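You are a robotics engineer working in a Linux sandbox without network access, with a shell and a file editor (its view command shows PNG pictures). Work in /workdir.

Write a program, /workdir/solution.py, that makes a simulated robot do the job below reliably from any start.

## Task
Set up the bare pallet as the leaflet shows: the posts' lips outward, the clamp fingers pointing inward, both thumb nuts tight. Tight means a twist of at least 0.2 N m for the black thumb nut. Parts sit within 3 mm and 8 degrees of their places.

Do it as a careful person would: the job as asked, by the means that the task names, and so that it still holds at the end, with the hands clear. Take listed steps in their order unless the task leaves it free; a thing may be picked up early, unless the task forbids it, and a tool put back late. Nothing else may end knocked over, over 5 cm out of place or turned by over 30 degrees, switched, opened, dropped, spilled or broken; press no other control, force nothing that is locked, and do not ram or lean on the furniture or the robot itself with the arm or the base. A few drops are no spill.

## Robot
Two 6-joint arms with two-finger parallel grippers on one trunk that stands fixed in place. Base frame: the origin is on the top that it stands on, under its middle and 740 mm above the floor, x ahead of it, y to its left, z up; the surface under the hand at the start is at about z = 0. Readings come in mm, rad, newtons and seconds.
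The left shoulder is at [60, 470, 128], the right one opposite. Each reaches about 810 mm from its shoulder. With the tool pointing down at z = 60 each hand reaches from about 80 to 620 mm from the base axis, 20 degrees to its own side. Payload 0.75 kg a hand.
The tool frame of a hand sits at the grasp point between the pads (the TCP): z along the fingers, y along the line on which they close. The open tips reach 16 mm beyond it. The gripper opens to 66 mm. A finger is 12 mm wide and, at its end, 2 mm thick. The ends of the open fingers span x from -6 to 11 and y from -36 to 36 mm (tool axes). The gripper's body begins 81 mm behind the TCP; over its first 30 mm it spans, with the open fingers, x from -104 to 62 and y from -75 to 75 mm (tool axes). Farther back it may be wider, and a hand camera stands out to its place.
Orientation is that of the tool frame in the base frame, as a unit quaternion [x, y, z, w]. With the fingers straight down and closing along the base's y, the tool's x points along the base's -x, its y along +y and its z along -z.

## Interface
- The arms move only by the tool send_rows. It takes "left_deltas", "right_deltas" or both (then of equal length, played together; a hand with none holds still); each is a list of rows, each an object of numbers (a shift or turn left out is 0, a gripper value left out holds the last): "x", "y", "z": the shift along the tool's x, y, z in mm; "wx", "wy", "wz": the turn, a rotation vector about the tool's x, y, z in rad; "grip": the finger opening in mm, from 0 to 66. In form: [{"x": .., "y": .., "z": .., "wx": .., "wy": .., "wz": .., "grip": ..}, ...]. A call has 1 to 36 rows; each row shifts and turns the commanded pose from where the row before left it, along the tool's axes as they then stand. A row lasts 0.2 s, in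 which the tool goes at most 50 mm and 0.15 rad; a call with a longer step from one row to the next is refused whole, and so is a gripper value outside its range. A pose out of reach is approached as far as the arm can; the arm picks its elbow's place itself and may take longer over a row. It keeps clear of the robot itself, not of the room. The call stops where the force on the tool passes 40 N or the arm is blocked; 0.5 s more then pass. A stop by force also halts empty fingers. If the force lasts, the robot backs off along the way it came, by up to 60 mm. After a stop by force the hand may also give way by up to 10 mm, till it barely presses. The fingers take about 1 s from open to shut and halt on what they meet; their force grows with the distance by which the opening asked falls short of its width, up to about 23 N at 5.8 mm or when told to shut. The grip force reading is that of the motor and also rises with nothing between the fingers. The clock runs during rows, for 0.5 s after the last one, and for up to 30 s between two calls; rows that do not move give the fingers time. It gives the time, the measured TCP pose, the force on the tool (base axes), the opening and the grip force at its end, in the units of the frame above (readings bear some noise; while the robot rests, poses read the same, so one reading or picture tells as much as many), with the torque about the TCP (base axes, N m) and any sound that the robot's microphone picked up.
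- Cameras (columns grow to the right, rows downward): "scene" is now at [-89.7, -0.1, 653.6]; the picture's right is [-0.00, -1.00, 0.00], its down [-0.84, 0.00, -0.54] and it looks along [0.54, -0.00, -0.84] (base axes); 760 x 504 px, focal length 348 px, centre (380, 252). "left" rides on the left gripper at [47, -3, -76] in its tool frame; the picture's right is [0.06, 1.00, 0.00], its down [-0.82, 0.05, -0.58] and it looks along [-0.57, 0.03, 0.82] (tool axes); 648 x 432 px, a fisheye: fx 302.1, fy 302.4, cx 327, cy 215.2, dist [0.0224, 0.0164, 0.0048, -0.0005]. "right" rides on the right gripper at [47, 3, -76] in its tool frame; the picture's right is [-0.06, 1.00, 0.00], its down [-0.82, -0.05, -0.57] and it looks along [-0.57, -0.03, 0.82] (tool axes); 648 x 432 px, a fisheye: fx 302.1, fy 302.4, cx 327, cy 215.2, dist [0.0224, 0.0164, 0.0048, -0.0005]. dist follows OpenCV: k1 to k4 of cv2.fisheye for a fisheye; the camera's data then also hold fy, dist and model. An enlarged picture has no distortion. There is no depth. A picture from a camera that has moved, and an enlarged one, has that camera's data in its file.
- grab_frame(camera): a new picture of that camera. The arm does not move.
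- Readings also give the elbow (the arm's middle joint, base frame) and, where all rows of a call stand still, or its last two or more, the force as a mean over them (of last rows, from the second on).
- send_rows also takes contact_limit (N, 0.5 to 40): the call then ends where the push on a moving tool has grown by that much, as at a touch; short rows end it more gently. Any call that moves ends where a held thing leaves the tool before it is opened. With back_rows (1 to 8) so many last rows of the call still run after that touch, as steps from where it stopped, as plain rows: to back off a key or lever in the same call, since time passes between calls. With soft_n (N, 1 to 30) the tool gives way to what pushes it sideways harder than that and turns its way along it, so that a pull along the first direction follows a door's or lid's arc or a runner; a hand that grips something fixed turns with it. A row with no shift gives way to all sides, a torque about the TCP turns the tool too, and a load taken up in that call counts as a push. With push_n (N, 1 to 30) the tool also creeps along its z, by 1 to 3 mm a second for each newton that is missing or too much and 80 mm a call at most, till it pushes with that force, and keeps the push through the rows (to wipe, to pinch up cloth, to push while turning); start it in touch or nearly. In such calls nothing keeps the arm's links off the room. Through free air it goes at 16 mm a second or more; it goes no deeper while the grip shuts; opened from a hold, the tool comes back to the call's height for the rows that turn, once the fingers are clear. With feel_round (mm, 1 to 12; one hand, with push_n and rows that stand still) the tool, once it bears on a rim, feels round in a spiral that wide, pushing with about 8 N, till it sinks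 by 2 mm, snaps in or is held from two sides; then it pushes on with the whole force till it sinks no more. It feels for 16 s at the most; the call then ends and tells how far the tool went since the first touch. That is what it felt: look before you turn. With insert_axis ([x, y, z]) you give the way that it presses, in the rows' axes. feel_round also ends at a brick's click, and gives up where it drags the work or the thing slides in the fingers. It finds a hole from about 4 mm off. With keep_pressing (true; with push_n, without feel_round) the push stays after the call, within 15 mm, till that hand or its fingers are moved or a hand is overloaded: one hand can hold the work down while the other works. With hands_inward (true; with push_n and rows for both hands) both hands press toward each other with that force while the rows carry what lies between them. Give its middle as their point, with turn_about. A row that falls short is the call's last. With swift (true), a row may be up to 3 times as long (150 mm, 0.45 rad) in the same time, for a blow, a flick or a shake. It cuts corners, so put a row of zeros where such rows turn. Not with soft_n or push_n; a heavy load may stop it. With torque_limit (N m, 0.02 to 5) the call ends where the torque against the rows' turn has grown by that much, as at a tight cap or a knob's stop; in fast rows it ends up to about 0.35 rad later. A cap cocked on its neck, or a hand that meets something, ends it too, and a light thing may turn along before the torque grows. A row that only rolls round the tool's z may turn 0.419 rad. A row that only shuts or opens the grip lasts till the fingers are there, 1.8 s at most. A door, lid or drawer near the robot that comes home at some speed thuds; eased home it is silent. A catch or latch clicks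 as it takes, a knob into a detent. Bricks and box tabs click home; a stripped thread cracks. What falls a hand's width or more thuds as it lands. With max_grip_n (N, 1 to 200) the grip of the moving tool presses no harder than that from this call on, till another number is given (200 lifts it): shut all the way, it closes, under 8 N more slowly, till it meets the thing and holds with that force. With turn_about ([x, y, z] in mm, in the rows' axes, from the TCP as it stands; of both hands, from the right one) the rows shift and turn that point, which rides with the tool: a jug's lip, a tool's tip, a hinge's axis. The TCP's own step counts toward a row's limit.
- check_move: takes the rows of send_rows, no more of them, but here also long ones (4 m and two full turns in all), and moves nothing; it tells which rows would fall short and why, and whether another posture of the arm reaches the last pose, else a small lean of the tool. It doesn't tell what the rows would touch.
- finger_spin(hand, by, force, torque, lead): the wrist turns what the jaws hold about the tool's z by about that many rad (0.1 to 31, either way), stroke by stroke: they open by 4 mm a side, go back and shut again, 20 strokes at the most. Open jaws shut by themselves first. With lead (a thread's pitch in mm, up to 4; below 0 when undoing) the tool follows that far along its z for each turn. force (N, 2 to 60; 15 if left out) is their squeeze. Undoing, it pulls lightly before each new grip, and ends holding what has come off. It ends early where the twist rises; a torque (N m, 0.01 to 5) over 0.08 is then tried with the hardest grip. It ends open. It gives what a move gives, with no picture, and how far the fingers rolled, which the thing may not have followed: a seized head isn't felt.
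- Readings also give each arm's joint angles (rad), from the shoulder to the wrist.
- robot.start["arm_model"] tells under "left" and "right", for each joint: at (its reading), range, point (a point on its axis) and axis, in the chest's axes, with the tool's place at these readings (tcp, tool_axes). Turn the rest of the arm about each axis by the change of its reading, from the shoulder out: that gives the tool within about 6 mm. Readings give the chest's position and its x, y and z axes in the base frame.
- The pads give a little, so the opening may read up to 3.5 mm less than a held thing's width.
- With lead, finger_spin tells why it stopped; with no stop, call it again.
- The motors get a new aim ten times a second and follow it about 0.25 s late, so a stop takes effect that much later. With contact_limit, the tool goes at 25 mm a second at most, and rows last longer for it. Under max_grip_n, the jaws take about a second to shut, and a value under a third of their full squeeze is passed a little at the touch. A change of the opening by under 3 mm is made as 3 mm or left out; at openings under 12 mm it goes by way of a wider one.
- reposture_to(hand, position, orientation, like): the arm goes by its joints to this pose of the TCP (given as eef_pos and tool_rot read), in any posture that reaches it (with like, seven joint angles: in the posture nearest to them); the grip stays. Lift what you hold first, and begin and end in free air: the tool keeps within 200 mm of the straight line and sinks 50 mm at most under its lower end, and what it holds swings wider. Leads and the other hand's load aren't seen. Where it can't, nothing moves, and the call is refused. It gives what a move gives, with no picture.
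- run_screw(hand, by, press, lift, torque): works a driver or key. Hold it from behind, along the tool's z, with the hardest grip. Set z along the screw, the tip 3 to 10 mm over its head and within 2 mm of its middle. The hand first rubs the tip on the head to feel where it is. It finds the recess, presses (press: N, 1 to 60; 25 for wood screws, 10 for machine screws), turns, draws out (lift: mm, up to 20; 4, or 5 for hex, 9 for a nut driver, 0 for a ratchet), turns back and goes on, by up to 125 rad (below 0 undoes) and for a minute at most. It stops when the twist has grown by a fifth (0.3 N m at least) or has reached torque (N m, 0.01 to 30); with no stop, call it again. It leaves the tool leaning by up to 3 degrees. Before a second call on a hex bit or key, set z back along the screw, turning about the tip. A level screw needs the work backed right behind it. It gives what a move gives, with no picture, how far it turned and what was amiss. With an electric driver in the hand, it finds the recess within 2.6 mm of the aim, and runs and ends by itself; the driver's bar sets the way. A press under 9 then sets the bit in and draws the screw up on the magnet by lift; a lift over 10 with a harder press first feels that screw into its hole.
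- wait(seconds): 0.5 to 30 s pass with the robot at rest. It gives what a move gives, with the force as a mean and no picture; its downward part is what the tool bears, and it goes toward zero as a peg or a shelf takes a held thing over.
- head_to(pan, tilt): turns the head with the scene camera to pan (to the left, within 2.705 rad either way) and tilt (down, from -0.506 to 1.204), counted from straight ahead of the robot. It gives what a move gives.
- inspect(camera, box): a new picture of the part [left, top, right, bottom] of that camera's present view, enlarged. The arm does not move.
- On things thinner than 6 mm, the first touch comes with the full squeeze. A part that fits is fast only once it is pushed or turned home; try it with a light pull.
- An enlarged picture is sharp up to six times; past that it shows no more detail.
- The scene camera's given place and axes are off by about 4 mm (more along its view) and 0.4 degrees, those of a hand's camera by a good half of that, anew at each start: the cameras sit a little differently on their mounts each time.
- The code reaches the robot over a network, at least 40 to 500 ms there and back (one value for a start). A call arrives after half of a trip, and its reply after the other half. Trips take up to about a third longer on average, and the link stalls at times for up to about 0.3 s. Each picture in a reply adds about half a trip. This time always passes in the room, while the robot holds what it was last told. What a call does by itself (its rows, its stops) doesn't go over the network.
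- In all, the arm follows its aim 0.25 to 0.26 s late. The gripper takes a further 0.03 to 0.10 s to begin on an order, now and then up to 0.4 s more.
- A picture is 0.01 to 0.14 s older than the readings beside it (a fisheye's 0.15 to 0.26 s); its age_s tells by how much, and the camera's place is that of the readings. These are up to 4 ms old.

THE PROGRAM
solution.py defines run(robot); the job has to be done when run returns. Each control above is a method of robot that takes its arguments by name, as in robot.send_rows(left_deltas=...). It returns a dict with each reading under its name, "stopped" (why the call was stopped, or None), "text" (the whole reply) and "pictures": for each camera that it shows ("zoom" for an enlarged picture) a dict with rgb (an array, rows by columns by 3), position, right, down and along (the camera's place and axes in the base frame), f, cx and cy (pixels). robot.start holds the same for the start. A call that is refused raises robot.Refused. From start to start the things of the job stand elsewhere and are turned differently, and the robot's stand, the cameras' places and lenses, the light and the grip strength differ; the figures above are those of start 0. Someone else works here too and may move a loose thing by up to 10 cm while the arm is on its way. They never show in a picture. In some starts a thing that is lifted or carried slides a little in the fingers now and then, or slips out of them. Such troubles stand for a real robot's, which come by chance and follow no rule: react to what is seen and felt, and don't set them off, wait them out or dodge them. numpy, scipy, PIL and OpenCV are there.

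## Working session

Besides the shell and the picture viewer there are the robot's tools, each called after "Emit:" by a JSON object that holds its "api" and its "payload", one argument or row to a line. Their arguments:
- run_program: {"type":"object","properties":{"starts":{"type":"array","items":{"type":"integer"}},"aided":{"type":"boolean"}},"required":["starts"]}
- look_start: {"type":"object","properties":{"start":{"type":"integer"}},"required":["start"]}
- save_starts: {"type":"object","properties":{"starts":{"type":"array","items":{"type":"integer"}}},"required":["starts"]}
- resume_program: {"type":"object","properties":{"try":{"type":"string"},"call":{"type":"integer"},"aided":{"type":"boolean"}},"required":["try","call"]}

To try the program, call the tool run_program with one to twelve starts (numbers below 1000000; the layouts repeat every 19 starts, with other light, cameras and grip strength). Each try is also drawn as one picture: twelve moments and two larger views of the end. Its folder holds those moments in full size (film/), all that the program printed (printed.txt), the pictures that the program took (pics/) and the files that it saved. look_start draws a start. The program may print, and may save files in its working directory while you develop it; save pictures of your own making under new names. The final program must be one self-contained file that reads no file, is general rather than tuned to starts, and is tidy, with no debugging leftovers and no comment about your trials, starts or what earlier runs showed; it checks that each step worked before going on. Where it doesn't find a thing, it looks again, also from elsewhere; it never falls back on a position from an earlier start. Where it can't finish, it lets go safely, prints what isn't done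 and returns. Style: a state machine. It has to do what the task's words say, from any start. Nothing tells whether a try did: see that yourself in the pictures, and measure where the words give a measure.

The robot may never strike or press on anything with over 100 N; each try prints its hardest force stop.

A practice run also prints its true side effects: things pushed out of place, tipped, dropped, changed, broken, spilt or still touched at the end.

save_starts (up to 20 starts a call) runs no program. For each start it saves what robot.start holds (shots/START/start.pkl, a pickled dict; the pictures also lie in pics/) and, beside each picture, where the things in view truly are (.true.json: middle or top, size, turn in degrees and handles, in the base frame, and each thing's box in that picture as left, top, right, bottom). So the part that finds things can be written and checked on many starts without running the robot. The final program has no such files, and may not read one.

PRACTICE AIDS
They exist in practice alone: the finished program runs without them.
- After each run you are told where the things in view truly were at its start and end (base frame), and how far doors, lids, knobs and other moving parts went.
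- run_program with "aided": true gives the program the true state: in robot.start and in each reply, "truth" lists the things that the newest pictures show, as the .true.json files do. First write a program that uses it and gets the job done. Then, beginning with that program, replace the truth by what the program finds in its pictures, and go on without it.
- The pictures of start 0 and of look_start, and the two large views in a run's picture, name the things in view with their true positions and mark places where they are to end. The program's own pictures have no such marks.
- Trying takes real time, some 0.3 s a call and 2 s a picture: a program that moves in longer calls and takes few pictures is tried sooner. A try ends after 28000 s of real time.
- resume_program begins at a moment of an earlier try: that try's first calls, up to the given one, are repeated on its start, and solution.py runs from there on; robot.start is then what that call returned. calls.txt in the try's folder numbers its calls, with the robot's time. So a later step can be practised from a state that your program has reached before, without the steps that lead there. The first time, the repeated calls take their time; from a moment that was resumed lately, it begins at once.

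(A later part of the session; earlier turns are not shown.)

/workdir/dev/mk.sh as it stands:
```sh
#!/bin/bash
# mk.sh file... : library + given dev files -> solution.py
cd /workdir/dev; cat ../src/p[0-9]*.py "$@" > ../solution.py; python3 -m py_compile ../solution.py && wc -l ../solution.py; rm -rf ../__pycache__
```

```bash
cd /workdir/src; cat p4_survey.py
```

```text
# ------------------------------------------------------------------ what stands where on the bench

BENCH_LEVEL = 128.0               # the brightness to which the bare bench is scaled in a survey
BENCH_NEAR, BENCH_SIDE = -40.0, 600.0
MAST = Shape([drum(62, 0, 15, 'black'), box(-42, 42, -42, 42, 0, 60, 'black', 50),
              Solid(oblong(-15, 35, -25, 25, 0), oblong(-150, -100, -25, 25, 400), 'black', 50)])
ARM_BASE = Shape([drum(112, 0, 22, 'black'), drum(80, 0, 125, 'black'), box(-200, 0, -80, 80, 0, 100, 'black', 50)])


@dataclass(eq=False)
class Thing:
    kind: Kind
    pose: np.ndarray
    seat: np.ndarray = None       # the place in the pallet's frame that it has been fitted to
    held: np.ndarray = None       # its pose in the hand's frame, while it is gripped
    tight: bool = False

    @property
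    def middle(self):
        return apply(self.pose, self.kind.shape.middle)


def resting(kind, down, turn=0.0, place=(0, 0, 0)):
    """The pose in which that direction of the kind points down, with its middle over the place."""
    R = rot_z(turn) @ (rot_x(math.pi) if down[2] > 0.5 else rot(np.cross(down, -UP) * math.pi / 2))
    middle, lowest = R @ kind.shape.middle, -(kind.shape.corners @ down).max()
    return pose(R, np.subtract(place, [middle[0], middle[1], lowest]))


def turns_of(kind, down, step):
    """The turns about the vertical that differ for a thing that rests so."""
    if kind.round and abs(down[2]) > 0.5:
        return [0.0]
    return np.arange(0, math.pi / 2 if kind is BLOCK else 2 * math.pi, step)


class Spots:
    """Where a view shows each colour that the parts are spotted by. Also sets the view's white balance."""

    def __init__(self, view):
        self.view, self.step = view, max(1, round(1.5 * view.scale(view.at_height(view.size / 2, 0)[0])))
        small = view.image[::self.step, ::self.step]
        rows, columns = np.indices(small.shape[:2]) * self.step
        self.ground = view.at_height(np.c_[columns.ravel(), rows.ravel()], 0).reshape(small.shape)
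        self.inside = (self.ground[..., 0] > BENCH_NEAR) & (abs(self.ground[..., 1]) < BENCH_SIDE)
        self.inside &= ~self.covered(view.blockers)
        level = np.median(small[self.inside & (self.ground[..., 0] < 600)], 0)
        r, g, b = np.moveaxis(small / level, 2, 0)
        view.image *= (BENCH_LEVEL / level).astype(np.float32)
        grey = (r + g + b) / 3
        around = cv2.medianBlur(np.clip(100 * grey, 1, 255).astype(np.uint8), 41) / 100
        self.masks = {'blue': (b > 1.8 * r) & (b > 1.3 * g) & (b > 0.3), 'green': (g > 1.5 * r) & (g > 1.3 * b) & (g > 0.25),
                      'red': (r > 2 * g) & (r > 2 * b) & (r > 0.4), 'brass': (r > 2 * b) & (g > 1.6 * b) & (r < 2 * g) & (r > 0.25)}
        neutral = np.maximum(r, b) < 1.3 * np.minimum(r, b)
        self.masks.update(slate=neutral & (abs(grey - 0.55) < 0.11), white=neutral & (grey > 1.2),
                          plain=neutral & (abs(grey / around - 1) > 0.17))
        self.masks.update(black=neutral & (grey < 0.52), metal=neutral & (grey > 0.42))
        self.bare = neutral & (abs(grey - 0.95) < 0.27)

    def covered(self, items, grow=3):
        """The pixels that the (shape, pose) pairs cover."""
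        mask = np.zeros(self.inside.shape, np.uint8)
        for shape, T in items:
            for solid in shape.solids:
                corners = (self.view.project(apply(T, solid.corners)) / self.step).clip(-5000, 5000)
                cv2.fillConvexPoly(mask, cv2.convexHull(np.rint(corners).astype(np.int32)), 1)
        return cv2.dilate(mask, np.ones((2 * grow + 1,) * 2, np.uint8)) > 0

    def agreement(self, shape, T):
        """The share of the shape's picture that has its material's colour, for the worst material."""
        outlines = [np.rint(self.view.project(apply(T, s.corners)) / self.step).astype(np.int32) for s in shape.solids]
        low = np.maximum(np.vstack(outlines).min(0), 0)
        high = np.minimum(np.vstack(outlines).max(0) + 1, self.inside.shape[::-1])
        if (high <= low).any():
            return 0.0
        materials = sorted({solid.material for solid in shape.solids})
        labels = np.zeros((high - low)[::-1], np.uint8)
        for k in np.argsort([-norm(apply(T, solid.middle) - self.view.eye) for solid in shape.solids]):
            cv2.fillConvexPoly(labels, cv2.convexHull(outlines[k] - low), 1 + materials.index(shape.solids[k].material))
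        shares = []
        for k, material in enumerate(materials):
            core = cv2.erode((labels == k + 1).astype(np.uint8), np.ones((3, 3), np.uint8), borderValue=0) > 0
            shares.append((self.masks[material][low[1]:high[1], low[0]:high[0]][core].sum() + 5) / (core.sum() + 5))
        return min(shares)

    def strongest(self, mask, size):
        """The pixel round which the mask is densest, over about 'size' mm, and how dense it is there."""
        density = cv2.GaussianBlur(mask.astype(np.float32), (0, 0), size / 1.6)
        _, most, _, where = cv2.minMaxLoc(density)
        return np.array(where) * float(self.step), most

    def patches(self, cue, smallest, within=True):
        """The ground points under each patch of that colour."""
        count, labels, stats, _ = cv2.connectedComponentsWithStats((self.masks[cue] & self.inside & within).astype(np.uint8))
        return [self.ground[labels == k] for k in range(1, count) if stats[k, cv2.CC_STAT_AREA] > smallest]


class Bench:
    """What is known of the bench. The pallet, as first seen from the head, fixes the frame."""

    def __init__(self, shoulders):
        self.robot = [(MAST, np.eye(4))] + [(ARM_BASE, pose(None, (*s[:2], 0))) for s in shoulders]
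        self.pallet = self.head_camera = self.leaflet = None
        self.wall = 900.0
        self.things = []
        self.refuted = []         # (kind, place) where a closer look found no such thing

    def fixtures(self):
        return self.robot + ([] if self.leaflet is None else [(LEAFLET, self.leaflet)])

    def others(self, but=None):
        return [(PALLET, self.pallet)] + [(t.kind.shape, t.pose) for t in self.things if t is not but and t.held is None]

    def missing(self, kind):
        return (len(kind.seats) or 2) - sum(t.kind is kind for t in self.things)

    def floor_under(self, point):
        """The height of what would bear a thing at that point."""
        bearers = [(PALLET, self.pallet, PALLET_TOP)]
        bearers += [(BLOCK.shape, t.pose, BLOCK_TOP) for t in self.things if t.kind is BLOCK]
        return max([top for shape, T, top in bearers if shape.solids[0].distance(apply(inv(T), [[*point[:2], 10]]))[0] < 0] + [0.0])

    # ---- from the head

    def survey(self, view):
        """Brings all up to date from a view of the whole bench. Tells whether the pallet showed."""
        if self.head_camera is not None:
            view.pose = self.head_camera
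        if not self.find_pallet(view, Spots(view)):
            return False
        spots = Spots(view)
        self.find_furniture(spots)
        for thing in [t for t in self.things if t.seat is None and t.held is None]:
            if self.presence(view, thing) < 0.5:
                self.things.remove(thing)
        self.search(spots)
        return True

    def presence(self, view, thing):
        """How clearly the view shows the thing where it is thought to be."""
        near = spread([0.5 * DEG, 0.5 * DEG, 3 * DEG], [3, 3, 0.5])
        return merit(fit_shape(thing.kind.shape, [view], thing.pose, near, others=self.others(thing)))

    def find_pallet(self, view, spots):
        others = self.others()[1:]
        for guess in self.pallet_guesses(view, spots):
            on_bench = spread([0.001 * DEG, 0.001 * DEG, 3 * DEG], [10, 10, 0.01])
            start = search_shape(PALLET, view, guess, on_bench, 20, np.linspace(-2, 2, 5) * DEG, others).pose
            fit = fit_shape(PALLET, [view], guess, on_bench, start, others, reach=8)
            if self.head_camera is None:
                seen = fit_shape(PALLET, [view], fit.pose, spread(0.5 * DEG, 4), pivot=view.eye, reach=8)
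                if seen.share > 0.7:
                    view.pose = self.head_camera = fit.pose @ inv(seen.pose) @ view.pose
                    fit.share = seen.share
            if fit.share > 0.7:
                for thing in self.things:
                    thing.pose = thing.pose if thing.seat is None else fit.pose @ inv(self.pallet) @ thing.pose
                self.pallet = fit.pose
                return True
        return False

    def pallet_guesses(self, view, spots):
        if self.pallet is not None:
            yield self.pallet
        for patch in sorted(spots.patches('white', 4000), key=lambda points: points[:, 0].mean()):
            top = view.eye + (patch - view.eye) * (1 - PALLET_TOP / view.eye[2])
            middle, sides, angle = cv2.minAreaRect(top[:, :2].astype(np.float32))
            for turn in (0, 180):
                R = rot_z((angle + turn + 90 * (sides[1] > sides[0])) * DEG)
                yield pose(R, np.r_[middle, PALLET_TOP] - R[:, 0] * PALLET.middle[0])

    def find_furniture(self, spots):
        """Finds the wall behind the bench and the foot of the leaflet."""
        x = spots.ground[..., 0]
        for near in np.arange(self.pallet[0, 3] + 150, 1000, 5):
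            strip = spots.inside & (abs(x - near) < 5)
            if not strip.any() or spots.bare[strip].mean() < 0.15:
                self.wall = near
                break
        behind = ~spots.covered([(PALLET, self.pallet)]) & (x > self.pallet[0, 3]) & (x < self.wall)
        white = np.vstack(spots.patches('white', 250, behind) or [np.zeros((0, 3))])[:, :2]
        bins = np.rint(white[:, 1] / 10)
        foot = np.array([white[bins == k][white[bins == k, 0].argmin()] for k in np.unique(bins)])
        if len(foot) > 25:
            nearest = foot[np.argsort(foot[:, 0])[:len(foot) * 2 // 3]]
            sideways, forward = cv2.fitLine(nearest[:, ::-1].astype(np.float32), cv2.DIST_L1, 0, 0.01, 0.01).ravel()[:2]
            R = rot_z(-math.atan(forward / sideways))
            foot, front = foot @ R[:2, :2], np.median(nearest @ R[:2, 0])
            span = foot[abs(foot[:, 0] - front) < 12, 1]
            self.leaflet = pose(R @ rot_y(LEAFLET_LEAN), R @ [front, (span.min() + span.max()) / 2, 0])

    # ---- from any camera

    def search(self, spots):
        """Looks for the missing things: first on the bare bench, then on the pallet and blocks too."""
        free = spots.inside & (spots.ground[..., 0] < self.wall - 15) & ~spots.covered(self.fixtures(), 2)
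        for thorough, cue in [(False, cue) for cue in ('slate', *COLOURS, 'plain')] + [(True, 'plain')]:
            kinds = [kind for kind in (BLOCK, *PARTS) if kind.cue == cue]
            if not any(map(self.missing, kinds)):
                continue
            known = [item for item in self.others() if item[0] not in (PALLET, BLOCK.shape) or cue in ('slate', 'plain') and not thorough]
            mask = spots.masks[cue] & free & ~spots.covered(known)
            size, least = (25, 0.5) if cue == 'slate' else (8, 0.45) if thorough else (5, 0.15)
            for _ in range(40):
                pixel, density = spots.strongest(mask, size)
                if density < least or not any(map(self.missing, kinds)):
                    break
                thing = self.identify(spots, kinds, pixel)
                if thing and self.missing(thing.kind) and abs(thing.middle[1]) < BENCH_SIDE - 20:
                    self.things.append(thing)
                    mask &= ~spots.covered([(thing.kind.shape, thing.pose)])
                cv2.circle(mask.view(np.uint8), tuple(int(p / spots.step) for p in pixel), size + 2, 0, -1)

    def poses_at(self, view, kind, pixel):
        """The poses in which a thing of that kind could rest with its middle at the pixel."""
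        for floor in (0.0, BLOCK_TOP, PALLET_TOP)[:1 if kind is BLOCK else 3]:
            for down in kind.rests:
                foot = floor + (kind.shape.corners[:, 2].min() if floor and down[2] < 0 else 0.0)     # a peg is in a hole
                x, y, _ = view.at_height(pixel, apply(resting(kind, down), kind.shape.middle)[2] + foot)[0]
                if kind is BLOCK or self.floor_under((x, y)) == floor:
                    for turn in turns_of(kind, down, (6 if kind is BLOCK else 15) * DEG):
                        yield resting(kind, down, turn, (x, y, foot))

    def identify(self, spots, kinds, pixel):
        """The thing of one of these kinds that best explains the picture round the pixel, if any does."""
        view = spots.view
        place = view.at_height(pixel, 20)[0]
        others = [(shape, T) for shape, T in self.others() if norm(apply(T, shape.middle) - place) < shape.radius + 110]
        loose, fits = spread([1 * DEG, 1 * DEG, 15 * DEG], [20, 20, 0.7]), []
        for kind in kinds:
            if sum(kind is k and norm(p[:2] - place[:2]) < 25 for k, p in self.refuted) > 1:
                continue
            reach, trials = view.scale(place) * (30 if kind is BLOCK else 16), []
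            for T in self.poses_at(view, kind, pixel):
                edges = visible_edges(kind.shape, T, view, others)
                shift, score = best_shift(view, T, edges, reach)
                trials.append((score * len(edges) / (len(edges) + 15), T, edges, shift))
            for score, T, edges, shift in sorted(trials, key=lambda trial: -trial[0])[:6]:
                if score > 0.15:
                    start = slid(view, T, edges, shift, apply(T, kind.shape.middle), loose)
                    fit = fit_shape(kind.shape, [view], T, loose, start, others)
                    shown = (fit.total + fit.faint_total) / len(visible_edges(kind.shape, fit.pose, view) or [1])
                    worth = merit(fit) * min(1, shown / 0.6) * min(1, spots.agreement(kind.shape, fit.pose) / 0.8)
                    fits.append((worth * (1 if T[2, 2] > 0.9 else 0.96), Thing(kind, fit.pose), fit))
        best, thing, fit = max(fits, key=lambda found: found[0], default=(0, None, None))
        if DEBUG is not None: DEBUG.append((pixel, fits))  #DBG
        return thing if best > 0.63 else None
DEBUG = None  #DBG
```

```bash
cd /workdir/src; cat p5_plan.py
```

```text
# ------------------------------------------------------------------ choosing grasps and places

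FINGER_ROOM = ((2, 0.5), (2, 1.4), (4, 1.4), (7, 1.4))      # grades of room: sideways, and underneath
BODY_ROOM = ((2, 3), (7, 9), (11, 9), (16, 9))
ROOM_COST = np.array([np.inf, 25.0, 9.0, 3.0, 0.0])         # for none, one, ... of these grades
TRAVEL_HEIGHT = 130.0             # of the lowest point of hand and load
RISE = 48.0                       # by which open fingers come clear of any part
LOOK_HEIGHT = 22.0                # over the mouth of a hole, from where the pallet is first sighted
STEEPEST = 56 * DEG
STAGE_COST = 8.0


def grid(*ranges):
    """Points that fill a box; each range is (from, to, count)."""
    return np.stack(np.meshgrid(*(np.linspace(*r) for r in ranges)), -1).reshape(-1, len(ranges))


def finger_points(opening):
    """Points along the long edges and the outer faces of the gripper's fingers."""
    points = []
    for solid in fingers(opening).solids:
        back, front = solid.corners[:4], solid.corners[4:]
        count = 7 if front[0, 2] > 0 else 4
        for share in np.linspace(0, 1, count):
            section = back + share * (front - back)
            points += [section, (section + np.roll(section, 1, 0)) / 2]
    return np.vstack(points)


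HAND_BODY = np.vstack([grid((-30, 30, 5), (-76, 76, 11), (-115, -81, 2)), grid((-104, -40, 5), (-30, 30, 5), (-150, -81, 3)),
                       grid((34, 64, 3), (-22, 22, 4), (-110, -66, 3)), grid((-45, 45, 3), (-45, 45, 3), (-250, -170, 3))])


def is_skew(kind, grasp):
    """Whether the fingers close at an angle to the part's faces."""
    return not kind.round and abs(grasp[0, 1] * grasp[1, 1]) > 0.1


@functools.lru_cache(maxsize=None)
def grasps_of(kind):
    """Hand poses in the kind's frame, and what each costs. Those in one row differ only by a spin of a round part."""
    rows, costs = [], []
    for grip in kind.grips:
        for depth, cost in ((7, 0.0), (3, 3.0)):
            for tilt in np.arange(72) * 5 * DEG:
                hands = [pose(rot_z(heading) @ rot_y(math.pi + tilt), grip) @ pose(None, (-PAD_MIDDLE, 0, depth - TIP))
                         for heading in kind.headings or np.arange(24) * 15 * DEG]
                rows += [hands] if kind.round else [[hand] for hand in hands]
            costs += [cost + 30 * is_skew(kind, row[0]) for row in rows[len(costs):]]
    return np.array(rows), np.array(costs)


class Relief:
    """The heights of all that stands on the bench, as a map."""
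    CELL, CORNER, CELLS = 2.0, np.array([-260.0, -760.0]), (620, 760)

    def __init__(self, bench, but=None):
        items = bench.fixtures() + bench.others(but)
        heights = np.zeros(self.CELLS, np.float32)
        for corners in sorted((apply(T, s.corners) for shape, T in items for s in shape.solids), key=lambda c: c[:, 2].max()):
            cells = np.rint((corners[:, :2] - self.CORNER)[:, ::-1] / self.CELL * 16).astype(np.int32)
            cv2.fillConvexPoly(heights, cv2.convexHull(cells), float(corners[:, 2].max()), shift=4)
        heights[int((bench.wall - 15 - self.CORNER[0]) / self.CELL):] = 2000
        self.heights, self._widened = heights, {}

    def widened(self, margin):
        if margin not in self._widened:
            size = 2 * round(margin / self.CELL) + 1
            self._widened[margin] = cv2.dilate(self.heights, cv2.getStructuringElement(cv2.MORPH_ELLIPSE, (size, size)))
        return self._widened[margin]

    def cells(self, points):
        cells = np.rint((points[..., :2] - self.CORNER) / self.CELL).astype(int).clip(0, np.subtract(self.CELLS, 1))
        return cells[..., 0], cells[..., 1]

    def room(self, hands, points, grades):
        """For each hand pose, how many of the grades of room its points have."""
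        points = points @ np.swapaxes(hands[:, :3, :3], 1, 2) + hands[:, None, :3, 3]
        cells = self.cells(points)
        return sum((self.widened(sideways)[cells] + under < points[..., 2]).all(1) for sideways, under in grades)

    def hand_room(self, hands, opening):
        return np.minimum(self.room(hands, finger_points(opening), FINGER_ROOM), self.room(hands, HAND_BODY, BODY_ROOM))


def strain(q):
    """What a posture costs: much near the ends of the joints' ranges, and no end beyond them."""
    slack = np.minimum(q - JOINTS_LOW, JOINTS_HIGH - q)
    cost = 3 * (np.maximum(1 - slack / 0.3, 0) ** 2).sum(-1) + 0.5 * q[..., 3] ** 2 + 0.03 * q[..., 5] ** 2
    cost += 9 * np.maximum(1 - slack[..., 2] / 0.55, 0) ** 2         # a stretched arm moves coarsely
    return np.where((slack > 0).all(-1) & (slack[..., 5] > 0.15), cost, np.inf)


def within_range(q):
    """The joints, with the wrist bent no farther than it goes."""
    return np.r_[q[:4], min(q[4], JOINTS_HIGH[4]), q[5]]


def pointing_down(place, heading=0.0, lean=0.0):
    """A hand pose that faces that heading, with its fingers leaning forward by so much."""
    return pose(rot_z(heading) @ rot_y(math.pi - lean), place)


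def parking(arm):
    return pointing_down((*(arm.shoulder[:2] + [270, 0]), 220))


def route(arm, T, relief, load=None):
    """Joints that take the hand up, across and down to T, clear of all. 'load' is points in the hand's frame."""
    points = np.vstack([finger_points(WIDE_OPEN), HAND_BODY] + ([] if load is None else [load]))
    for extra, via in ((0, []), (50, []), (100, []), (50, [arm.joints_for(parking(arm))])):
        rises = [max(TRAVEL_HEIGHT + extra - apply(hand, points)[:, 2].min(), 0) for hand in (arm.pose, T)]
        up, down = ([within_range(arm.joints_for(arm.raised(hand, height) if height else hand))
                     for height in np.linspace(0, rise, 2 + int(rise / 24))] for hand, rise in zip((arm.pose, T), rises))
        stops = [up[-1], *via, down[-1]]
        across = [q for a, b in zip(stops, stops[1:]) for q in arm.joint_line(a, b, 42)]
        if relief.room(np.array([arm.pose_at(q) for q in across]), points, [(7, 15)]).all():
            return up[1:] + across + down[-2::-1]
    raise NoWay('there is no clear way for the hand')


@dataclass
class Place:
    """Where a part can be put, and what it will still cost to seat it from there."""
    pose: np.ndarray
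    seat: np.ndarray = None
    further: float = 0.0


class Planner:
    """Chooses how one loose part gets to a free seat: at once, or by way of a new grip on the bench."""

    def __init__(self, arms, bench, thing, gap):
        self.arms, self.bench, self.thing, self.kind, self.gap = arms, bench, thing, thing.kind, gap
        self.opening = min(WIDE_OPEN, self.kind.width + 2 * gap)
        self.relief = Relief(bench, but=thing)
        self.grasps, self.grasp_costs = grasps_of(self.kind)
        self.seats = [Place(bench.pallet @ seat, seat) for seat in self.kind.seats
                      if not any(other.seat is seat for other in bench.things)]

    def costs(self, arm, grasps, T, rise, seating=False):
        """What each grasp costs with the part at T, from where it has to rise straight up by so much."""
        hands = (T @ grasps).reshape(-1, 4, 4)
        cost = np.full(len(hands), np.inf)
        keep = np.flatnonzero((-hands[:, 2, 2] > math.cos(STEEPEST)) & (abs(hands[:, 2, 1]) < 0.4))
        for height in (0.0, rise):
            if len(keep):
                extra = strain(arm.joints_for(hands[keep] + np.outer([0, 0, height, 0], [0, 0, 0, 1])))
                cost[keep] = np.maximum(cost[keep], extra) if height else extra
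                keep = keep[np.isfinite(extra)]
        if len(keep):
            hands = hands[keep]
            cost[keep] += ROOM_COST[self.relief.hand_room(hands, self.opening)]
            cost[keep] += (np.arccos(-hands[:, 2, 2].clip(-1, 1)) / (25 * DEG)) ** 2 + 40 * hands[:, 2, 1] ** 2
            if seating:
                cost[keep] += 4 * np.maximum(1 - self.marks_in_sight(arm, hands) / 20, 0)
        return cost.reshape(grasps.shape[:2])

    def opening_at(self, hand):
        """The widest opening that leaves the fingers as much room there as the planned one."""
        room = [self.relief.hand_room(hand[None], opening)[0] for opening in (self.opening + 12, self.opening)]
        return min(WIDE_OPEN, self.opening + 12 * (room[0] >= room[1]))

    def marks_in_sight(self, arm, hands):
        cameras = hands @ arm.mount
        marks = apply(self.bench.pallet, PALLET.marks[::7, :3]) - UP * self.kind.entry
        x, y, z = np.moveaxis((marks - cameras[:, None, :3, 3]) @ cameras[:, :3, :3], 2, 0)
        return ((abs(x) < 1.3 * z) & (abs(y) < 0.75 * z) & (z < 260)).sum(1)

    def place_costs(self, arm, grasps, place):
        seating = place.seat is not None
        return self.costs(arm, grasps, place.pose, max(RISE, seating * (self.kind.entry + LOOK_HEIGHT)), seating)

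    def spots(self):
        """Bare spots on the bench, those first that both arms reach best."""
        spots = grid((100, 620, 27), (-440, 440, 45))
        cells = self.relief.cells(spots)
        crowding = sum(self.relief.widened(radius)[cells] > 0 for radius in (52, 66))
        rank = np.max([norm(spots - arm.shoulder[:2], axis=1) for arm in self.arms], 0) + 40 * crowding
        rank[self.relief.widened(40)[cells] > 0] = np.inf
        chosen = []
        for spot in spots[np.argsort(rank)[:np.isfinite(rank).sum()]]:
            if len(chosen) < 14 and all(norm(spot - other) > 35 + 3 * len(chosen) for other in chosen):
                chosen.append(spot)
        return chosen

    def stages_for(self, down, onward, extra):
        """Places where the part rests that way, given what each row of grasps costs each arm from there on."""
        stages = []
        for spot in self.spots:
            for turn in turns_of(self.kind, down, 30 * DEG):
                T = resting(self.kind, down, turn, (*spot, 0))
                further = min(self.cheapest(arm, T, rest + self.grasp_costs) for arm, rest in zip(self.arms, onward))
                stages.append(Place(T, None, STAGE_COST + extra + min(further, 60.0)))
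        return sorted(stages, key=lambda place: place.further)

    def cheapest(self, arm, T, rest):
        rows = np.isfinite(rest)
        return (self.costs(arm, self.grasps[rows], T, RISE).min(1) + rest[rows]).min(initial=np.inf)

    def onward(self, places):
        """For each arm, what it costs each row of grasps to finish by way of one of the places."""
        return [np.min([self.place_costs(arm, self.grasps, place).min(1) + place.further for place in places], 0)
                for arm in self.arms]

    def stands(self):
        """Places on the bench where the part can stand for a new grip."""
        return self.stages_for(-UP, self.onward(self.seats), self.kind.wobble)

    def beds(self):
        """Places on the bench where a part that is not upright can lie, and be got at better."""
        if self.thing.pose[2, 2] > 0.7:
            return []
        down = min((d for d in self.kind.rests if not d[2]), key=lambda d: self.thing.pose[2, :3] @ d)
        return self.stages_for(down, self.onward(self.seats + self.stands[:24:3]), 4.0)

    def best_place(self, arm, grasps, spent, seat=True):
        """The cheapest (cost, row of grasps, spin, place), given what each row has cost so far."""
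        best, rows = (np.inf, 0, 0, None), np.flatnonzero(np.isfinite(spent))
        for places, least in (('seats', 0), ('stands', STAGE_COST), ('beds', 2 * STAGE_COST))[not seat:]:
            for place in getattr(self, places) if spent.min() + least < best[0] else ():
                if spent.min() + place.further < best[0]:
                    total = self.place_costs(arm, grasps[rows], place) + spent[rows, None] + place.further
                    row, spin = np.unravel_index(total.argmin(), total.shape)
                    best = min(best, (total[row, spin], rows[row], spin, place), key=lambda option: option[0])
        return best

    def pick(self, shunned):
        """The cheapest (cost, arm, grasp) by which to take the part. Hand poses like shunned ones cost more."""
        options = []
        for arm in self.arms:
            here = self.costs(arm, self.grasps, self.thing.pose, RISE)
            for other, hand in shunned:
                if other is arm:
                    alike = np.einsum('rsij,ij->rs', (self.thing.pose @ self.grasps)[..., :3, :3], hand[:3, :3])
                    here += 1 + 4 * np.maximum(alike - 2, 0)
            cost, row, _, _ = self.best_place(arm, self.grasps, here.min(1) + self.grasp_costs)
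            options.append((cost, arm, self.grasps[row, here[row].argmin()]))
        return min(options, key=lambda option: option[0])

    def put(self, arm, held, seat=True):
        """The cheapest place for the part as it is held (its pose in the hand's frame), or None."""
        spins = [pose(rot_z(turn)) for turn in (np.arange(24) * 15 * DEG if self.kind.round else [0.0])]
        _, _, spin, place = self.best_place(arm, np.array([[S @ inv(held) for S in spins]]), np.zeros(1), seat)
        return place and Place(place.pose @ spins[spin], place.seat)
```

```bash
cd /workdir/src; sed -n 1,290p p6_job.py
```

```text
# ------------------------------------------------------------------ the job

MOST_SETBACKS = 16                # for one step of the leaflet
THREAD_LENGTH = 7.5               # by which a nut runs down
NUT_GRIP_HEIGHT, NUT_OPENING = 13.5, 44.0
STROKE = 2.7                      # the last joint rolls between minus and plus this
TIGHT, TIGHT_ENOUGH = 0.40, 0.28  # N m beyond the wrist's own friction


class State(Enum):
    PREPARE = auto()
    SURVEY = auto()
    SEARCH = auto()
    PLAN = auto()
    APPROACH = auto()
    GRIP = auto()
    CARRY = auto()
    SET_DOWN = auto()
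    ALIGN = auto()
    INSERT = auto()
    RELEASE = auto()
    REACH_NUT = auto()
    RUN_DOWN = auto()
    TIGHTEN = auto()
    VERIFY = auto()
    RECOVER = auto()
    GIVE_UP = auto()
    DONE = auto()


def misfit(kind, T, goal):
    """How far a part at T is from the goal: sideways at its foot, upward, and in angle."""
    foot = UP * kind.shape.corners[:, 2].min()
    off = apply(T, foot) - apply(goal, foot)
    angle = angle_between(T[:3, 2], goal[:3, 2]) if kind.round else norm(rotvec(T[:3, :3] @ goal[:3, :3].T))
    return norm(off[:2]), off[2], angle


class Job:
    """The state machine. Each state is a method that does one step, checks it and names the next state."""

    def __init__(self, robot):
        self.rig = Rig(robot)
        self.bench = Bench([arm.shoulder for arm in self.rig.arms])
        self.calibrated = []
        self.setbacks = collections.Counter()
        self.fumbles = self.retries = 0                   # troubles and fresh tries since the last grip
        self.shunned = collections.defaultdict(list)      # hand poses that have been tried, by kind
        self.arm = self.rig.arms[0]                       # the arm at work,
        self.thing = None                                 # the part that it works on,
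        self.planner = self.grasp = self.place = None     # and the plan for that part

    def run(self, state=State.PREPARE):
        while state is not State.DONE:
            trace('==', state.name, self.arm.name, self.thing and self.thing.kind.name, job=(self, state))  #DBG
            try:
                state = getattr(self, state.name.lower())()
            except Exception as trouble:
                if not isinstance(trouble, Trouble): HALT(trouble)  #DBG
                print(f'{state.name.lower()}: {trouble}')
                trace('TROUBLE', trouble)  #DBG
                self.setbacks[self.step] += 1
                state = (State.DONE if state is State.GIVE_UP else
                         State.GIVE_UP if self.setbacks[self.step] > MOST_SETBACKS else State.RECOVER)
        left = [kind.name for kind in PARTS if self.unfinished(kind)]
        print('Not done: ' + ', '.join(left) if left else 'The pallet is set up.')

    def unfinished(self, kind):
        done = [t for t in self.bench.things if t.kind is kind and t.seat is not None and (t.tight or kind is not NUT)]
        return len(done) < len(kind.seats)

    @property
    def step(self):
        """The kind of part that the leaflet calls for next."""
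        return next(filter(self.unfinished, PARTS), None)

    @property
    def held(self):
        return None if self.thing is None else self.thing.held

    # ---- helpers

    def travel(self, arm, T, opening=None, dither=0.0):
        loaded = self.held is not None and arm is self.arm
        load = apply(self.held, self.thing.kind.shape.corners) if loaded else None
        arm.follow(route(arm, T, Relief(self.bench), load), dither, None if loaded else opening)
        if norm(arm.pose[:3, 3] - T[:3, 3]) > 30:
            raise Trouble(f'the {arm.name} hand did not get where it was sent')

    def park(self, but=None):
        for arm in self.rig.arms:
            if arm is not but and norm(arm.pose[:3, 3] - parking(arm)[:3, 3]) > 30:
                self.travel(arm, parking(arm), WIDE_OPEN)

    def picture_of(self, T, doubt):
        """An enlarged picture from the hand, of the present part if it is within 'doubt' mm of T."""
        shape = self.thing.kind.shape
        return self.arm.look(apply(T, shape.middle), 2.3 * shape.radius + 2 * doubt)

    def sight(self, view, guesses, covariance, doubt, least=0.38):
        """Fits the present part in the view, starting from each guess. Returns its pose, or None."""
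        shape, others = self.thing.kind.shape, self.bench.others(self.thing)
        reach = doubt * view.scale(apply(guesses[0], shape.middle))
        upright_round = self.thing.kind.round and abs(guesses[0][2, 2]) > 0.9
        turns = (0.0,) if upright_round else np.linspace(-1, 1, 3) * covariance[2, 2] ** 0.5
        fits = [search_shape(shape, view, T, covariance, reach, turns, others) for T in guesses]
        fits = [fit_shape(shape, [view], T, covariance, fit.pose, others, reach=8) for T, fit in zip(guesses, fits)]
        fit = max(fits, key=merit)
        trace('sight', ' '.join('%.2f' % merit(f) for f in fits), d6(guesses[0], fit.pose), view=view, shape=self.thing.kind.name, T=fit.pose, others=others, guess=guesses[0])  #DBG
        return fit.pose if merit(fit) > least else None

    def has_lost_grip(self):
        return self.arm.opening < self.thing.kind.width - 6

    def sight_held(self, doubt):
        """Checks that the part is still in the fingers, and measures how it sits there."""
        arm, thing = self.arm, self.thing
        if self.has_lost_grip():
            raise Trouble(f'the {thing.kind.name} is not in the fingers')
        for doubt in (doubt, 16):
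            view = self.picture_of(arm.pose @ thing.held, doubt)
            fit = fit_held(thing.kind.shape, view, arm.pose, thing.held, self.bench.others(thing), 9 * view.scale(arm.pose[:3, 3]))
            trace('sight', '%.2f' % merit(fit), d6(thing.held, inv(arm.pose) @ fit.pose), view=view, shape=thing.kind.name, T=fit.pose, others=self.bench.others(thing), guess=arm.pose @ thing.held)  #DBG
            if merit(fit) > 0.38:
                thing.held = inv(arm.pose) @ fit.pose
                return
        raise Unseen(f'the {thing.kind.name} does not show in the fingers')

    def sight_pallet(self):
        """Measures where the hand is over the pallet."""
        view = self.arm.look()
        part = self.thing.pose if self.held is None else self.arm.pose @ self.held
        others = self.bench.others(self.thing)[1:] + [(self.thing.kind.shape, part)]
        before = self.arm.pose  #DBG
        seen = self.arm.calibrate(view, self.bench.pallet, others)
        trace('pallet', seen, d6(before, self.arm.pose), view=view, shape='pallet', T=self.bench.pallet, others=others)  #DBG
        if not seen:
            raise Trouble('the pallet does not show where it should be')

    def let_go(self, dither=0.0):
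        arm = self.arm
        arm.relax()
        arm.set_grip(self.planner.opening)
        self.thing.held = None
        arm.glide(lifted(arm.pose, RISE), 10, dither)

    # ---- getting to know the bench

    def prepare(self):
        """Clears the head's view, finds the pallet, and calibrates each arm over it."""
        if self.bench.pallet is None:
            self.find_pallet()
        else:
            self.survey()
        for arm in self.rig.arms:
            if arm not in self.calibrated:
                self.arm = arm
                self.park()
                self.calibrate(arm)
                self.calibrated.append(arm)
        return State.SURVEY

    def find_pallet(self):
        for arm in self.rig.arms:
            arm.glide(parking(arm), 35, grip=WIDE_OPEN)
        for pan, tilt in ((0.0, 1.08), (0.0, 0.95), (0.3, 1.05), (-0.3, 1.05)):
            self.rig.call('head_to', pan=pan, tilt=tilt)
            self.rig.call('wait', seconds=0.5)
            if self.bench.survey(self.rig.panorama()):
                return
        raise Trouble('the pallet does not show')

    def calibrate(self, arm):
        middle = apply(self.bench.pallet, PALLET.middle)[:2]
        outward = math.atan2(*(middle - arm.shoulder[:2])[::-1])
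        tips, views = arm.find_fingertips(), 0
        for turn, lean in ((0, 0), (80, 0), (-80, 0), (0, 25), (45, 10), (-45, 10)):
            if views < 4:
                heading = outward + turn * DEG
                place = np.r_[middle, 170] - rot_z(heading)[:, 0] * (80 + 2 * lean)
                self.travel(arm, arm.raised(pointing_down(place, heading, lean * DEG), 0))
                tips = tips or arm.find_fingertips()
                view = arm.look()
                before = arm.pose  #DBG
                views += arm.calibrate(view, self.bench.pallet, self.bench.others()[1:])
                trace('cal', tips, views, d6(before, arm.pose), view=view, shape='pallet', T=self.bench.pallet, others=self.bench.others()[1:])  #DBG
        if not tips or views < 3:
            raise Trouble(f'the {arm.name} arm could not be calibrated')

    def survey(self):
        self.park()
        view = self.rig.panorama()
        seen = self.bench.survey(view)
        trace('survey', seen, self.bench.pallet[:2, 3], '%.2f' % (math.atan2(self.bench.pallet[1, 0], self.bench.pallet[0, 0]) / DEG), 'missing', [k.name for k in (BLOCK, *PARTS) if self.bench.missing(k)], things=[(t.kind.name, t.pose) for t in self.bench.things])  #DBG
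        if not seen:
            raise Trouble('the pallet does not show')
        return State.PLAN

    def search(self):
        """Looks for a part that the survey missed: more closely from the head, then from both hands."""
        kind = self.step
        self.park()
        self.bench.survey(self.rig.panorama(fine=True))
        for arm in self.rig.arms:
            for distance, heading in ((400, -72), (440, -55), (440, -30), (420, -5), (230, -50), (540, -45)):
                if self.bench.missing(kind):
                    self.arm, heading = arm, heading * DEG * arm.side
                    self.park(but=arm)
                    place = np.r_[arm.shoulder[:2], 200] + rot_z(heading)[:, 0] * distance
                    with contextlib.suppress(NoWay):
                        self.travel(arm, arm.raised(pointing_down(place, heading, -10 * DEG), 0))
                    view = arm.look()
                    self.bench.search(Spots(view))
                    trace('handsearch', self.bench.missing(kind), view=view, shape='pallet', T=self.bench.pallet, others=self.bench.others()[1:])  #DBG
        if self.bench.missing(kind):
            self.bench.refuted.clear()
            self.setbacks[kind] += 4
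            raise Trouble(f'a {kind.name} is nowhere to be seen')
        return State.PLAN

    def plan(self):
        """Chooses the next part, the arm and the grasp."""
        kind = self.step
        if kind is None:
            return State.VERIFY
        if self.held is not None:
            self.planner = Planner(self.rig.arms, self.bench, self.thing, self.planner.gap)
            return State.CARRY
        things = [thing for thing in self.bench.things if thing.kind is kind]
        for self.thing in things:
            if kind is NUT and self.thing.seat is not None and not self.thing.tight:
                return State.REACH_NUT
        loose = [thing for thing in things if thing.seat is None]
        if not loose:
            return State.SEARCH
        for gap in (11, 5):
            planners = [Planner(self.rig.arms, self.bench, thing, gap) for thing in loose]
            options = [(*planner.pick(self.shunned[kind]), planner) for planner in planners]
            cost, self.arm, self.grasp, self.planner = min(options, key=lambda option: option[0])
            if np.isfinite(cost):
                self.thing = self.planner.thing
                trace('plan', kind.name, self.thing.pose[:3, 3], 'up %.2f' % self.thing.pose[2, 2], self.arm.name, 'cost %.1f' % cost, 'tilt %.0f' % (math.acos(min(1, -(self.thing.pose @ self.grasp)[2, 2])) / DEG), gap)  #DBG
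                return State.APPROACH
        self.bench.things = [thing for thing in self.bench.things if thing not in loose]
        raise Trouble(f'no hand can get at the {kind.name}')

    # ---- taking a part

    def approach(self):
        """Looks at the part from above it, then lowers the open fingers round it."""
        arm, thing, kind = self.arm, self.thing, self.thing.kind
        self.park(but=arm)
        hand = thing.pose @ self.grasp
        self.travel(arm, arm.raised(hand, max(RISE, 102 - hand[2, 3])), self.planner.opening_at(hand), dither=2)
        alike = [thing.pose @ pose(rot_z(turn)) for turn in (SQUARE if kind.headings is SQUARE else [0.0])]
        T = self.sight(self.picture_of(thing.pose, 14), alike, spread([1 * DEG, 1 * DEG, 5 * DEG], [8, 8, 1.5]), 14)
        if T is None:
            self.bench.things.remove(thing)
            self.bench.refuted.append((kind, thing.middle))
            raise Trouble(f'the {kind.name} is not where it was seen')
        change, thing.pose = twist_between(thing.pose, T, thing.middle), T
        if norm(change[:3]) > 15 * DEG or norm(change[3:]) > 9:
            self.setbacks[kind] += 1
            return State.PLAN
        self.shunned[kind].append((arm, hand))
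        above = arm.straight_line(arm.joints, lifted(T @ self.grasp, RISE - 8), 16)
        arm.follow(above + arm.straight_line(above[-1], T @ self.grasp, 10), dither=2)
        for _ in range(4):
            T = self.sight(self.picture_of(thing.pose, 6), [thing.pose], spread([1 * DEG, 1 * DEG, 2 * DEG], [3, 3, 1.5]), 6)
            if T is None:
                raise Trouble(f'the {kind.name} is not between the fingers')
            thing.pose, off = T, (inv(arm.pose) @ T @ self.grasp)[:3, 3]
            trace('off', off)  #DBG
            if (abs(off) < [2.0, 2.0, 2.5]).all():
                return State.GRIP
            arm.glide(T @ self.grasp, dither=2)
        if norm(off) > 5:
            raise Trouble('the hand does not come to rest at the part')
        return State.GRIP

    def grip(self):
        arm, thing = self.arm, self.thing
        off = (inv(arm.pose) @ thing.pose @ self.grasp)[:3, 3]
        arm.set_grip(0)
        trace('grip', arm.opening, arm.reading('finger_force'))  #DBG
        if is_skew(thing.kind, self.grasp):           # that has only turned the part to where a hand can take it
            self.let_go()
            self.bench.things.remove(thing)
            self.setbacks[thing.kind] += 1
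            return State.SURVEY
```

```bash
cd /workdir/src; sed -n 291,545p p6_job.py
```

```text
        if not -5 < arm.opening - thing.kind.width < 3:
            raise Trouble(f'the fingers did not close on the {thing.kind.name}')
        thing.held = pose(None, off * [1, 0, 1]) @ inv(self.grasp)
        arm.glide(lifted(arm.pose, RISE), 7)
        self.fumbles = self.retries = 0
        self.sight_held(6)
        return State.CARRY

    def carry(self):
        arm, kind = self.arm, self.thing.kind
        self.place = self.planner.put(arm, self.held, seat=self.fumbles < 2) or Place(self.thing.pose)
        hand = self.place.pose @ inv(self.held)
        trace('place', self.place.pose[:3, 3], self.place.seat is not None, 'tilt %.0f' % (math.acos(min(1, -hand[2, 2])) / DEG), arm.joints_for(hand))  #DBG
        if self.place.seat is None:
            self.travel(arm, lifted(hand, 30), dither=2)
            return State.SET_DOWN
        self.travel(arm, arm.raised(hand, STUD_TOP + 30 - self.place.seat[2, 3] * 0.8))
        self.sight_held(6)
        self.sight_pallet()
        arm.glide(lifted(self.place.pose, kind.entry + LOOK_HEIGHT) @ inv(self.held), 15, dither=2)
        return State.ALIGN

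    def set_down(self):
        """Stands the part on the bench, for a new grip."""
        arm, thing, goal = self.arm, self.thing, self.place.pose
        with contextlib.suppress(Unseen):
            self.sight_held(6)
        arm.lower(lifted(goal, 9) @ inv(self.held), 20)
        arm.press_down(12, 3)
        with contextlib.suppress(Unseen):
            self.sight_held(3)
        T = arm.pose @ self.held
        trace('down', d6(goal, T), arm.reading('contact_force'))  #DBG
        if T[2, 3] > goal[2, 3] + 6 + 2 * self.fumbles:
            raise Trouble(f'the {thing.kind.name} does not reach the bench')
        thing.pose = pose(goal[:3, :3], np.r_[T[:2, 3], goal[2, 3]])
        self.let_go()
        self.shunned[thing.kind].clear()
        self.setbacks[thing.kind] += 1
        return State.SURVEY

    # ---- fitting it

    def align(self):
        """Brings the part to rest just over its hole or stud."""
        arm, kind = self.arm, self.thing.kind
        goal, lag = lifted(self.place.pose, kind.entry + 5), 0.0
        self.sight_pallet()
        for attempt in range(5):
            wanted = arm.lower(goal @ inv(self.held), LOOK_HEIGHT - 5, lag)
            self.sight_held(3)
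            self.sight_pallet()
            lag += wanted - arm.joints
            aside, _, angle = misfit(kind, arm.pose @ self.held, goal)
            trace('align', d6(goal, arm.pose @ self.held), '%.1f %.1f' % (aside, angle / DEG), lag * 1000)  #DBG
            if aside < 0.9 + 0.3 * attempt and angle < (1.5 + 0.4 * attempt) * DEG:
                return State.INSERT
        raise Trouble(f'the {kind.name} does not line up with its seat')

    def insert(self):
        """Presses the part home. Where it meets a rim, the hand feels round for the way in."""
        arm, kind = self.arm, self.thing.kind
        home = THREAD_LENGTH if kind is NUT else 0.0
        for force, search in ((6, {}), (8, {'feel_round': 3}), (11, {'feel_round': 4})):
            reply = arm.press_down(round(kind.entry / 3) + 8, force, **search)
            self.sight_held(4)
            _, height, _ = misfit(kind, arm.pose @ self.held, self.place.pose)
            trace('insert', force, d6(self.place.pose, arm.pose @ self.held), arm.reading('contact_force'), reply['stopped'] and reply['stopped'][28:70], text=reply['text'])  #DBG
            if height < home + 2.2:
                return State.RELEASE
            self.sight_pallet()
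            if misfit(kind, arm.pose @ self.held, self.place.pose)[0] > 3 and self.retries < 2:
                self.retries += 1
                arm.glide(lifted(self.place.pose, kind.entry + LOOK_HEIGHT) @ inv(self.held), 8, dither=2)
                return State.ALIGN
        raise Trouble(f'the {kind.name} does not go home')

    def release(self):
        """Lets go, and checks from above that the part sits in its seat."""
        thing = self.thing
        thing.pose = lifted(self.place.pose, THREAD_LENGTH if thing.kind is NUT else 0.0)
        thing.seat = self.place.seat
        self.let_go(dither=1)
        self.check_seat()
        print(f'{thing.kind.name} fitted')
        self.shunned[thing.kind].clear()
        return State.REACH_NUT if thing.kind is NUT else State.SURVEY

    def check_seat(self):
        """Looks at the present part from the hand. If it does not sit in its seat, it counts as loose again."""
        thing = self.thing
        self.sight_pallet()
        T = self.sight(self.picture_of(thing.pose, 4), [thing.pose], spread([1 * DEG, 1 * DEG, 2 * DEG], [0.5, 0.5, 4]), 4)
        aside, height, angle = (np.inf,) * 3 if T is None else misfit(thing.kind, T, thing.pose)
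        trace('seated', '%.1f %.1f %.1f' % (aside, height, angle / DEG))  #DBG
        if aside > 2.5 or height > 2.2 or angle > 6 * DEG:
            thing.pose, thing.seat, thing.tight = thing.pose if T is None else T, None, False
            raise Trouble(f'the {thing.kind.name} does not sit in its seat')

    # ---- the thumb nuts

    def nut_hand(self, arm):
        """The hand's pose round the nut, with the wrist's last axis as upright as the reach allows, and its cost."""
        centre = apply(self.bench.pallet @ self.thing.seat, UP * NUT_GRIP_HEIGHT)
        heading = math.atan2(*(centre - arm.shoulder)[1::-1])
        leans = np.arange(0, 25, 0.5)
        hands = np.array([pointing_down(centre, heading, lean * DEG) @ pose(None, (0, 0, 5 - TIP)) for lean in leans])
        costs = 0.7 * leans + strain(arm.joints_for(hands)) + 0.3 * (arm is not self.arm)
        return hands[costs.argmin()], costs.min()

    def reach_nut(self):
        """Puts the open fingers round the nut."""
        self.arm = arm = min(self.rig.arms, key=lambda arm: self.nut_hand(arm)[1])
        hand, cost = self.nut_hand(arm)
        if not np.isfinite(cost):
            raise Trouble('no hand reaches the thumb nut')
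        trace('nut', arm.name, hand[:3, 3], 'lean %.1f' % (math.acos(min(1, -hand[2, 2])) / DEG))  #DBG
        self.park(but=arm)
        self.travel(arm, arm.raised(hand, 30), NUT_OPENING, dither=2)
        self.sight_pallet()
        self.grasp = inv(self.bench.pallet) @ hand
        self.centre_on_nut()
        return State.RUN_DOWN

    def off_nut(self):
        return self.arm.pose[:3, 3] - (self.bench.pallet @ self.grasp)[:3, 3]

    def centre_on_nut(self):
        for attempt in range(6):
            self.arm.glide(self.bench.pallet @ self.grasp, 8, dither=2)
            self.sight_pallet()
            off = self.off_nut()
            trace('centre', off)  #DBG
            if norm(off[:2]) < 1.2 + 0.3 * attempt and abs(off[2]) < 2.0 + 0.2 * attempt:
                return
        raise Trouble('the hand does not come to rest at the thumb nut')

    def roll_to(self, angle, step, **options):
        """Rolls the wrist to that angle from its middle, clockwise as seen from the arm."""
        return self.arm.roll(angle + self.arm.side * self.arm.joints[5], step, **options)

    def run_down(self):
        """Spins the nut down its stud, stroke by stroke, till it meets the clamp finger."""
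        arm = self.arm
        for _ in range(14):
            self.roll_to(-STROKE, 0.4)
            arm.set_grip(0)
            if abs(arm.opening - NUT.width) > 5:
                raise Trouble('the fingers did not close on the thumb nut')
            stopped = self.roll_to(STROKE, 0.3, torque_limit=0.15)['stopped']
            trace('stroke', self.off_nut(), '%.2f' % arm.joints[5], arm.reading('wrist_torque'), arm.reading('contact_force'), arm.opening, stopped and stopped[:60])  #DBG
            if stopped:
                self.clear_of_nut()
            else:
                arm.set_grip(NUT_OPENING)
            if stopped or norm(self.off_nut()) > 2.5:
                self.roll_to(0, 0.4)
                self.centre_on_nut()
            if stopped and self.nut_height() < 1.5:
                return State.TIGHTEN
        raise Trouble('the thumb nut does not run down')

    def clear_of_nut(self):
        """Opens the fingers while the hand rises, for after a stop the arm would sag onto the clamp finger."""
        self.arm.glide(lifted(self.arm.pose, 12), 3, grip=NUT_OPENING)

    def nut_height(self):
        thing, seat = self.thing, self.bench.pallet @ self.thing.seat
        T = self.sight(self.picture_of(thing.pose, 6), [thing.pose], spread(1 * DEG, [0.5, 0.5, 5]), 6)
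        if T is None:
            raise Trouble('the thumb nut does not show on its stud')
        thing.pose = lifted(seat, T[2, 3] - seat[2, 3])
        trace('nut height', '%.1f' % (T[2, 3] - seat[2, 3]))  #DBG
        return T[2, 3] - seat[2, 3]

    def twist(self):
        """Rolls on by a small step; returns the torque against it."""
        if self.arm.roll(0.04, 0.025)['stopped']:
            raise Trouble('the wrist was stopped')
        return -np.dot(self.arm.reading('wrist_torque'), self.arm.pose[:3, 2])

    def tighten(self):
        """Turns the nut on in small steps till it resists with the torque wanted."""
        arm = self.arm
        self.roll_to(-0.6, 0.3)
        free = [self.twist() for _ in range(6)]
        friction = np.mean(free[1:])
        arm.set_grip(0)
        torques = [0.0]
        while len(torques) < 40 and torques[-1] < TIGHT and not max(torques) > max(TIGHT_ENOUGH, torques[-1] + 0.12):
            torques.append(self.twist() - friction)
        trace('tighten', '%.2f' % friction, np.array(torques), arm.opening, arm.reading('finger_force'), self.off_nut())  #DBG
        on_nut_alone = self.off_nut()[2] > -5
        arm.relax()
        self.clear_of_nut()
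        arm.glide(arm.raised(arm.pose, 20), 8)
        self.thing.tight = on_nut_alone and np.sort(torques)[-2:].mean() > TIGHT_ENOUGH
        if not self.thing.tight:
            raise Trouble('the thumb nut is not tight yet')
        self.thing.pose = self.bench.pallet @ self.thing.seat
        print(f'thumb nut tightened to {max(torques):.2f} N m')
        return State.SURVEY

    # ---- the end, and troubles

    def verify(self):
        """Checks the parts that no nut holds once more: from the head, and from a hand where that leaves a doubt."""
        view = self.rig.panorama()
        self.bench.survey(view)
        for self.thing in [thing for thing in self.bench.things if thing.kind in (PAD, PIN, TALL_POST, SHORT_POST)]:
            trace('verify', self.thing.kind.name, '%.2f' % self.bench.presence(view, self.thing))  #DBG
            if self.bench.presence(view, self.thing) < 0.4:
                self.arm = arm = min(self.rig.arms, key=lambda arm: norm(arm.shoulder - self.thing.middle))
                self.park(but=arm)
                outward = self.thing.middle - apply(self.bench.pallet, PALLET.middle)
                hand = pointing_down(self.thing.middle, math.atan2(-outward[1], -outward[0]))
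                self.travel(arm, arm.raised(hand, 75), WIDE_OPEN)
                self.check_seat()
        self.park()
        return State.DONE

    def recover(self):
        """Gets the hand clear, with the part if that is still in it."""
        arm, thing = self.arm, self.thing
        arm.relax()
        self.fumbles += 1
        if self.held is not None and self.has_lost_grip():
            thing.held = None
            self.bench.things.remove(thing)
        if self.held is None and thing is not None and arm.opening < thing.kind.width + 8:
            arm.set_grip(thing.kind.width + 12)
        lowest = arm.pose[2, 3] - TIP if self.held is None else apply(arm.pose @ self.held, thing.kind.shape.corners)[:, 2].min()
        rise = PALLET_TOP + STUD_TOP + 10 - lowest
        if rise > 0:
            arm.glide(lifted(arm.pose, min(rise, RISE + 15)), 8)
        return State.SURVEY if len(self.calibrated) == 2 else State.PREPARE

    def give_up(self):
        """Puts down what the hand holds, and parks the arms."""
        if self.held is not None and not self.has_lost_grip():
            self.place = self.planner.put(self.arm, self.held, seat=False) or Place(self.thing.pose)
            self.travel(self.arm, lifted(self.place.pose, 30) @ inv(self.held))
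            self.arm.press_down(20, 3)
            self.let_go()
        self.park()
        return State.DONE


def run(robot):
    Job(robot).run()
```

```bash
cd /workdir/dev; ./mk.sh rec.py; python3 -m pyflakes ../solution.py 2>&1 | head; df -h /workdir | tail -1; free -m
```

```text
2040 ../solution.py
python3.13: No module named pyflakes
/dev/vda        252G  5.1G   77G   7% /
               total        used        free      shared  buff/cache   available
Mem:            3984         328        3683          13         194        3656
Swap:              0           0           0
```

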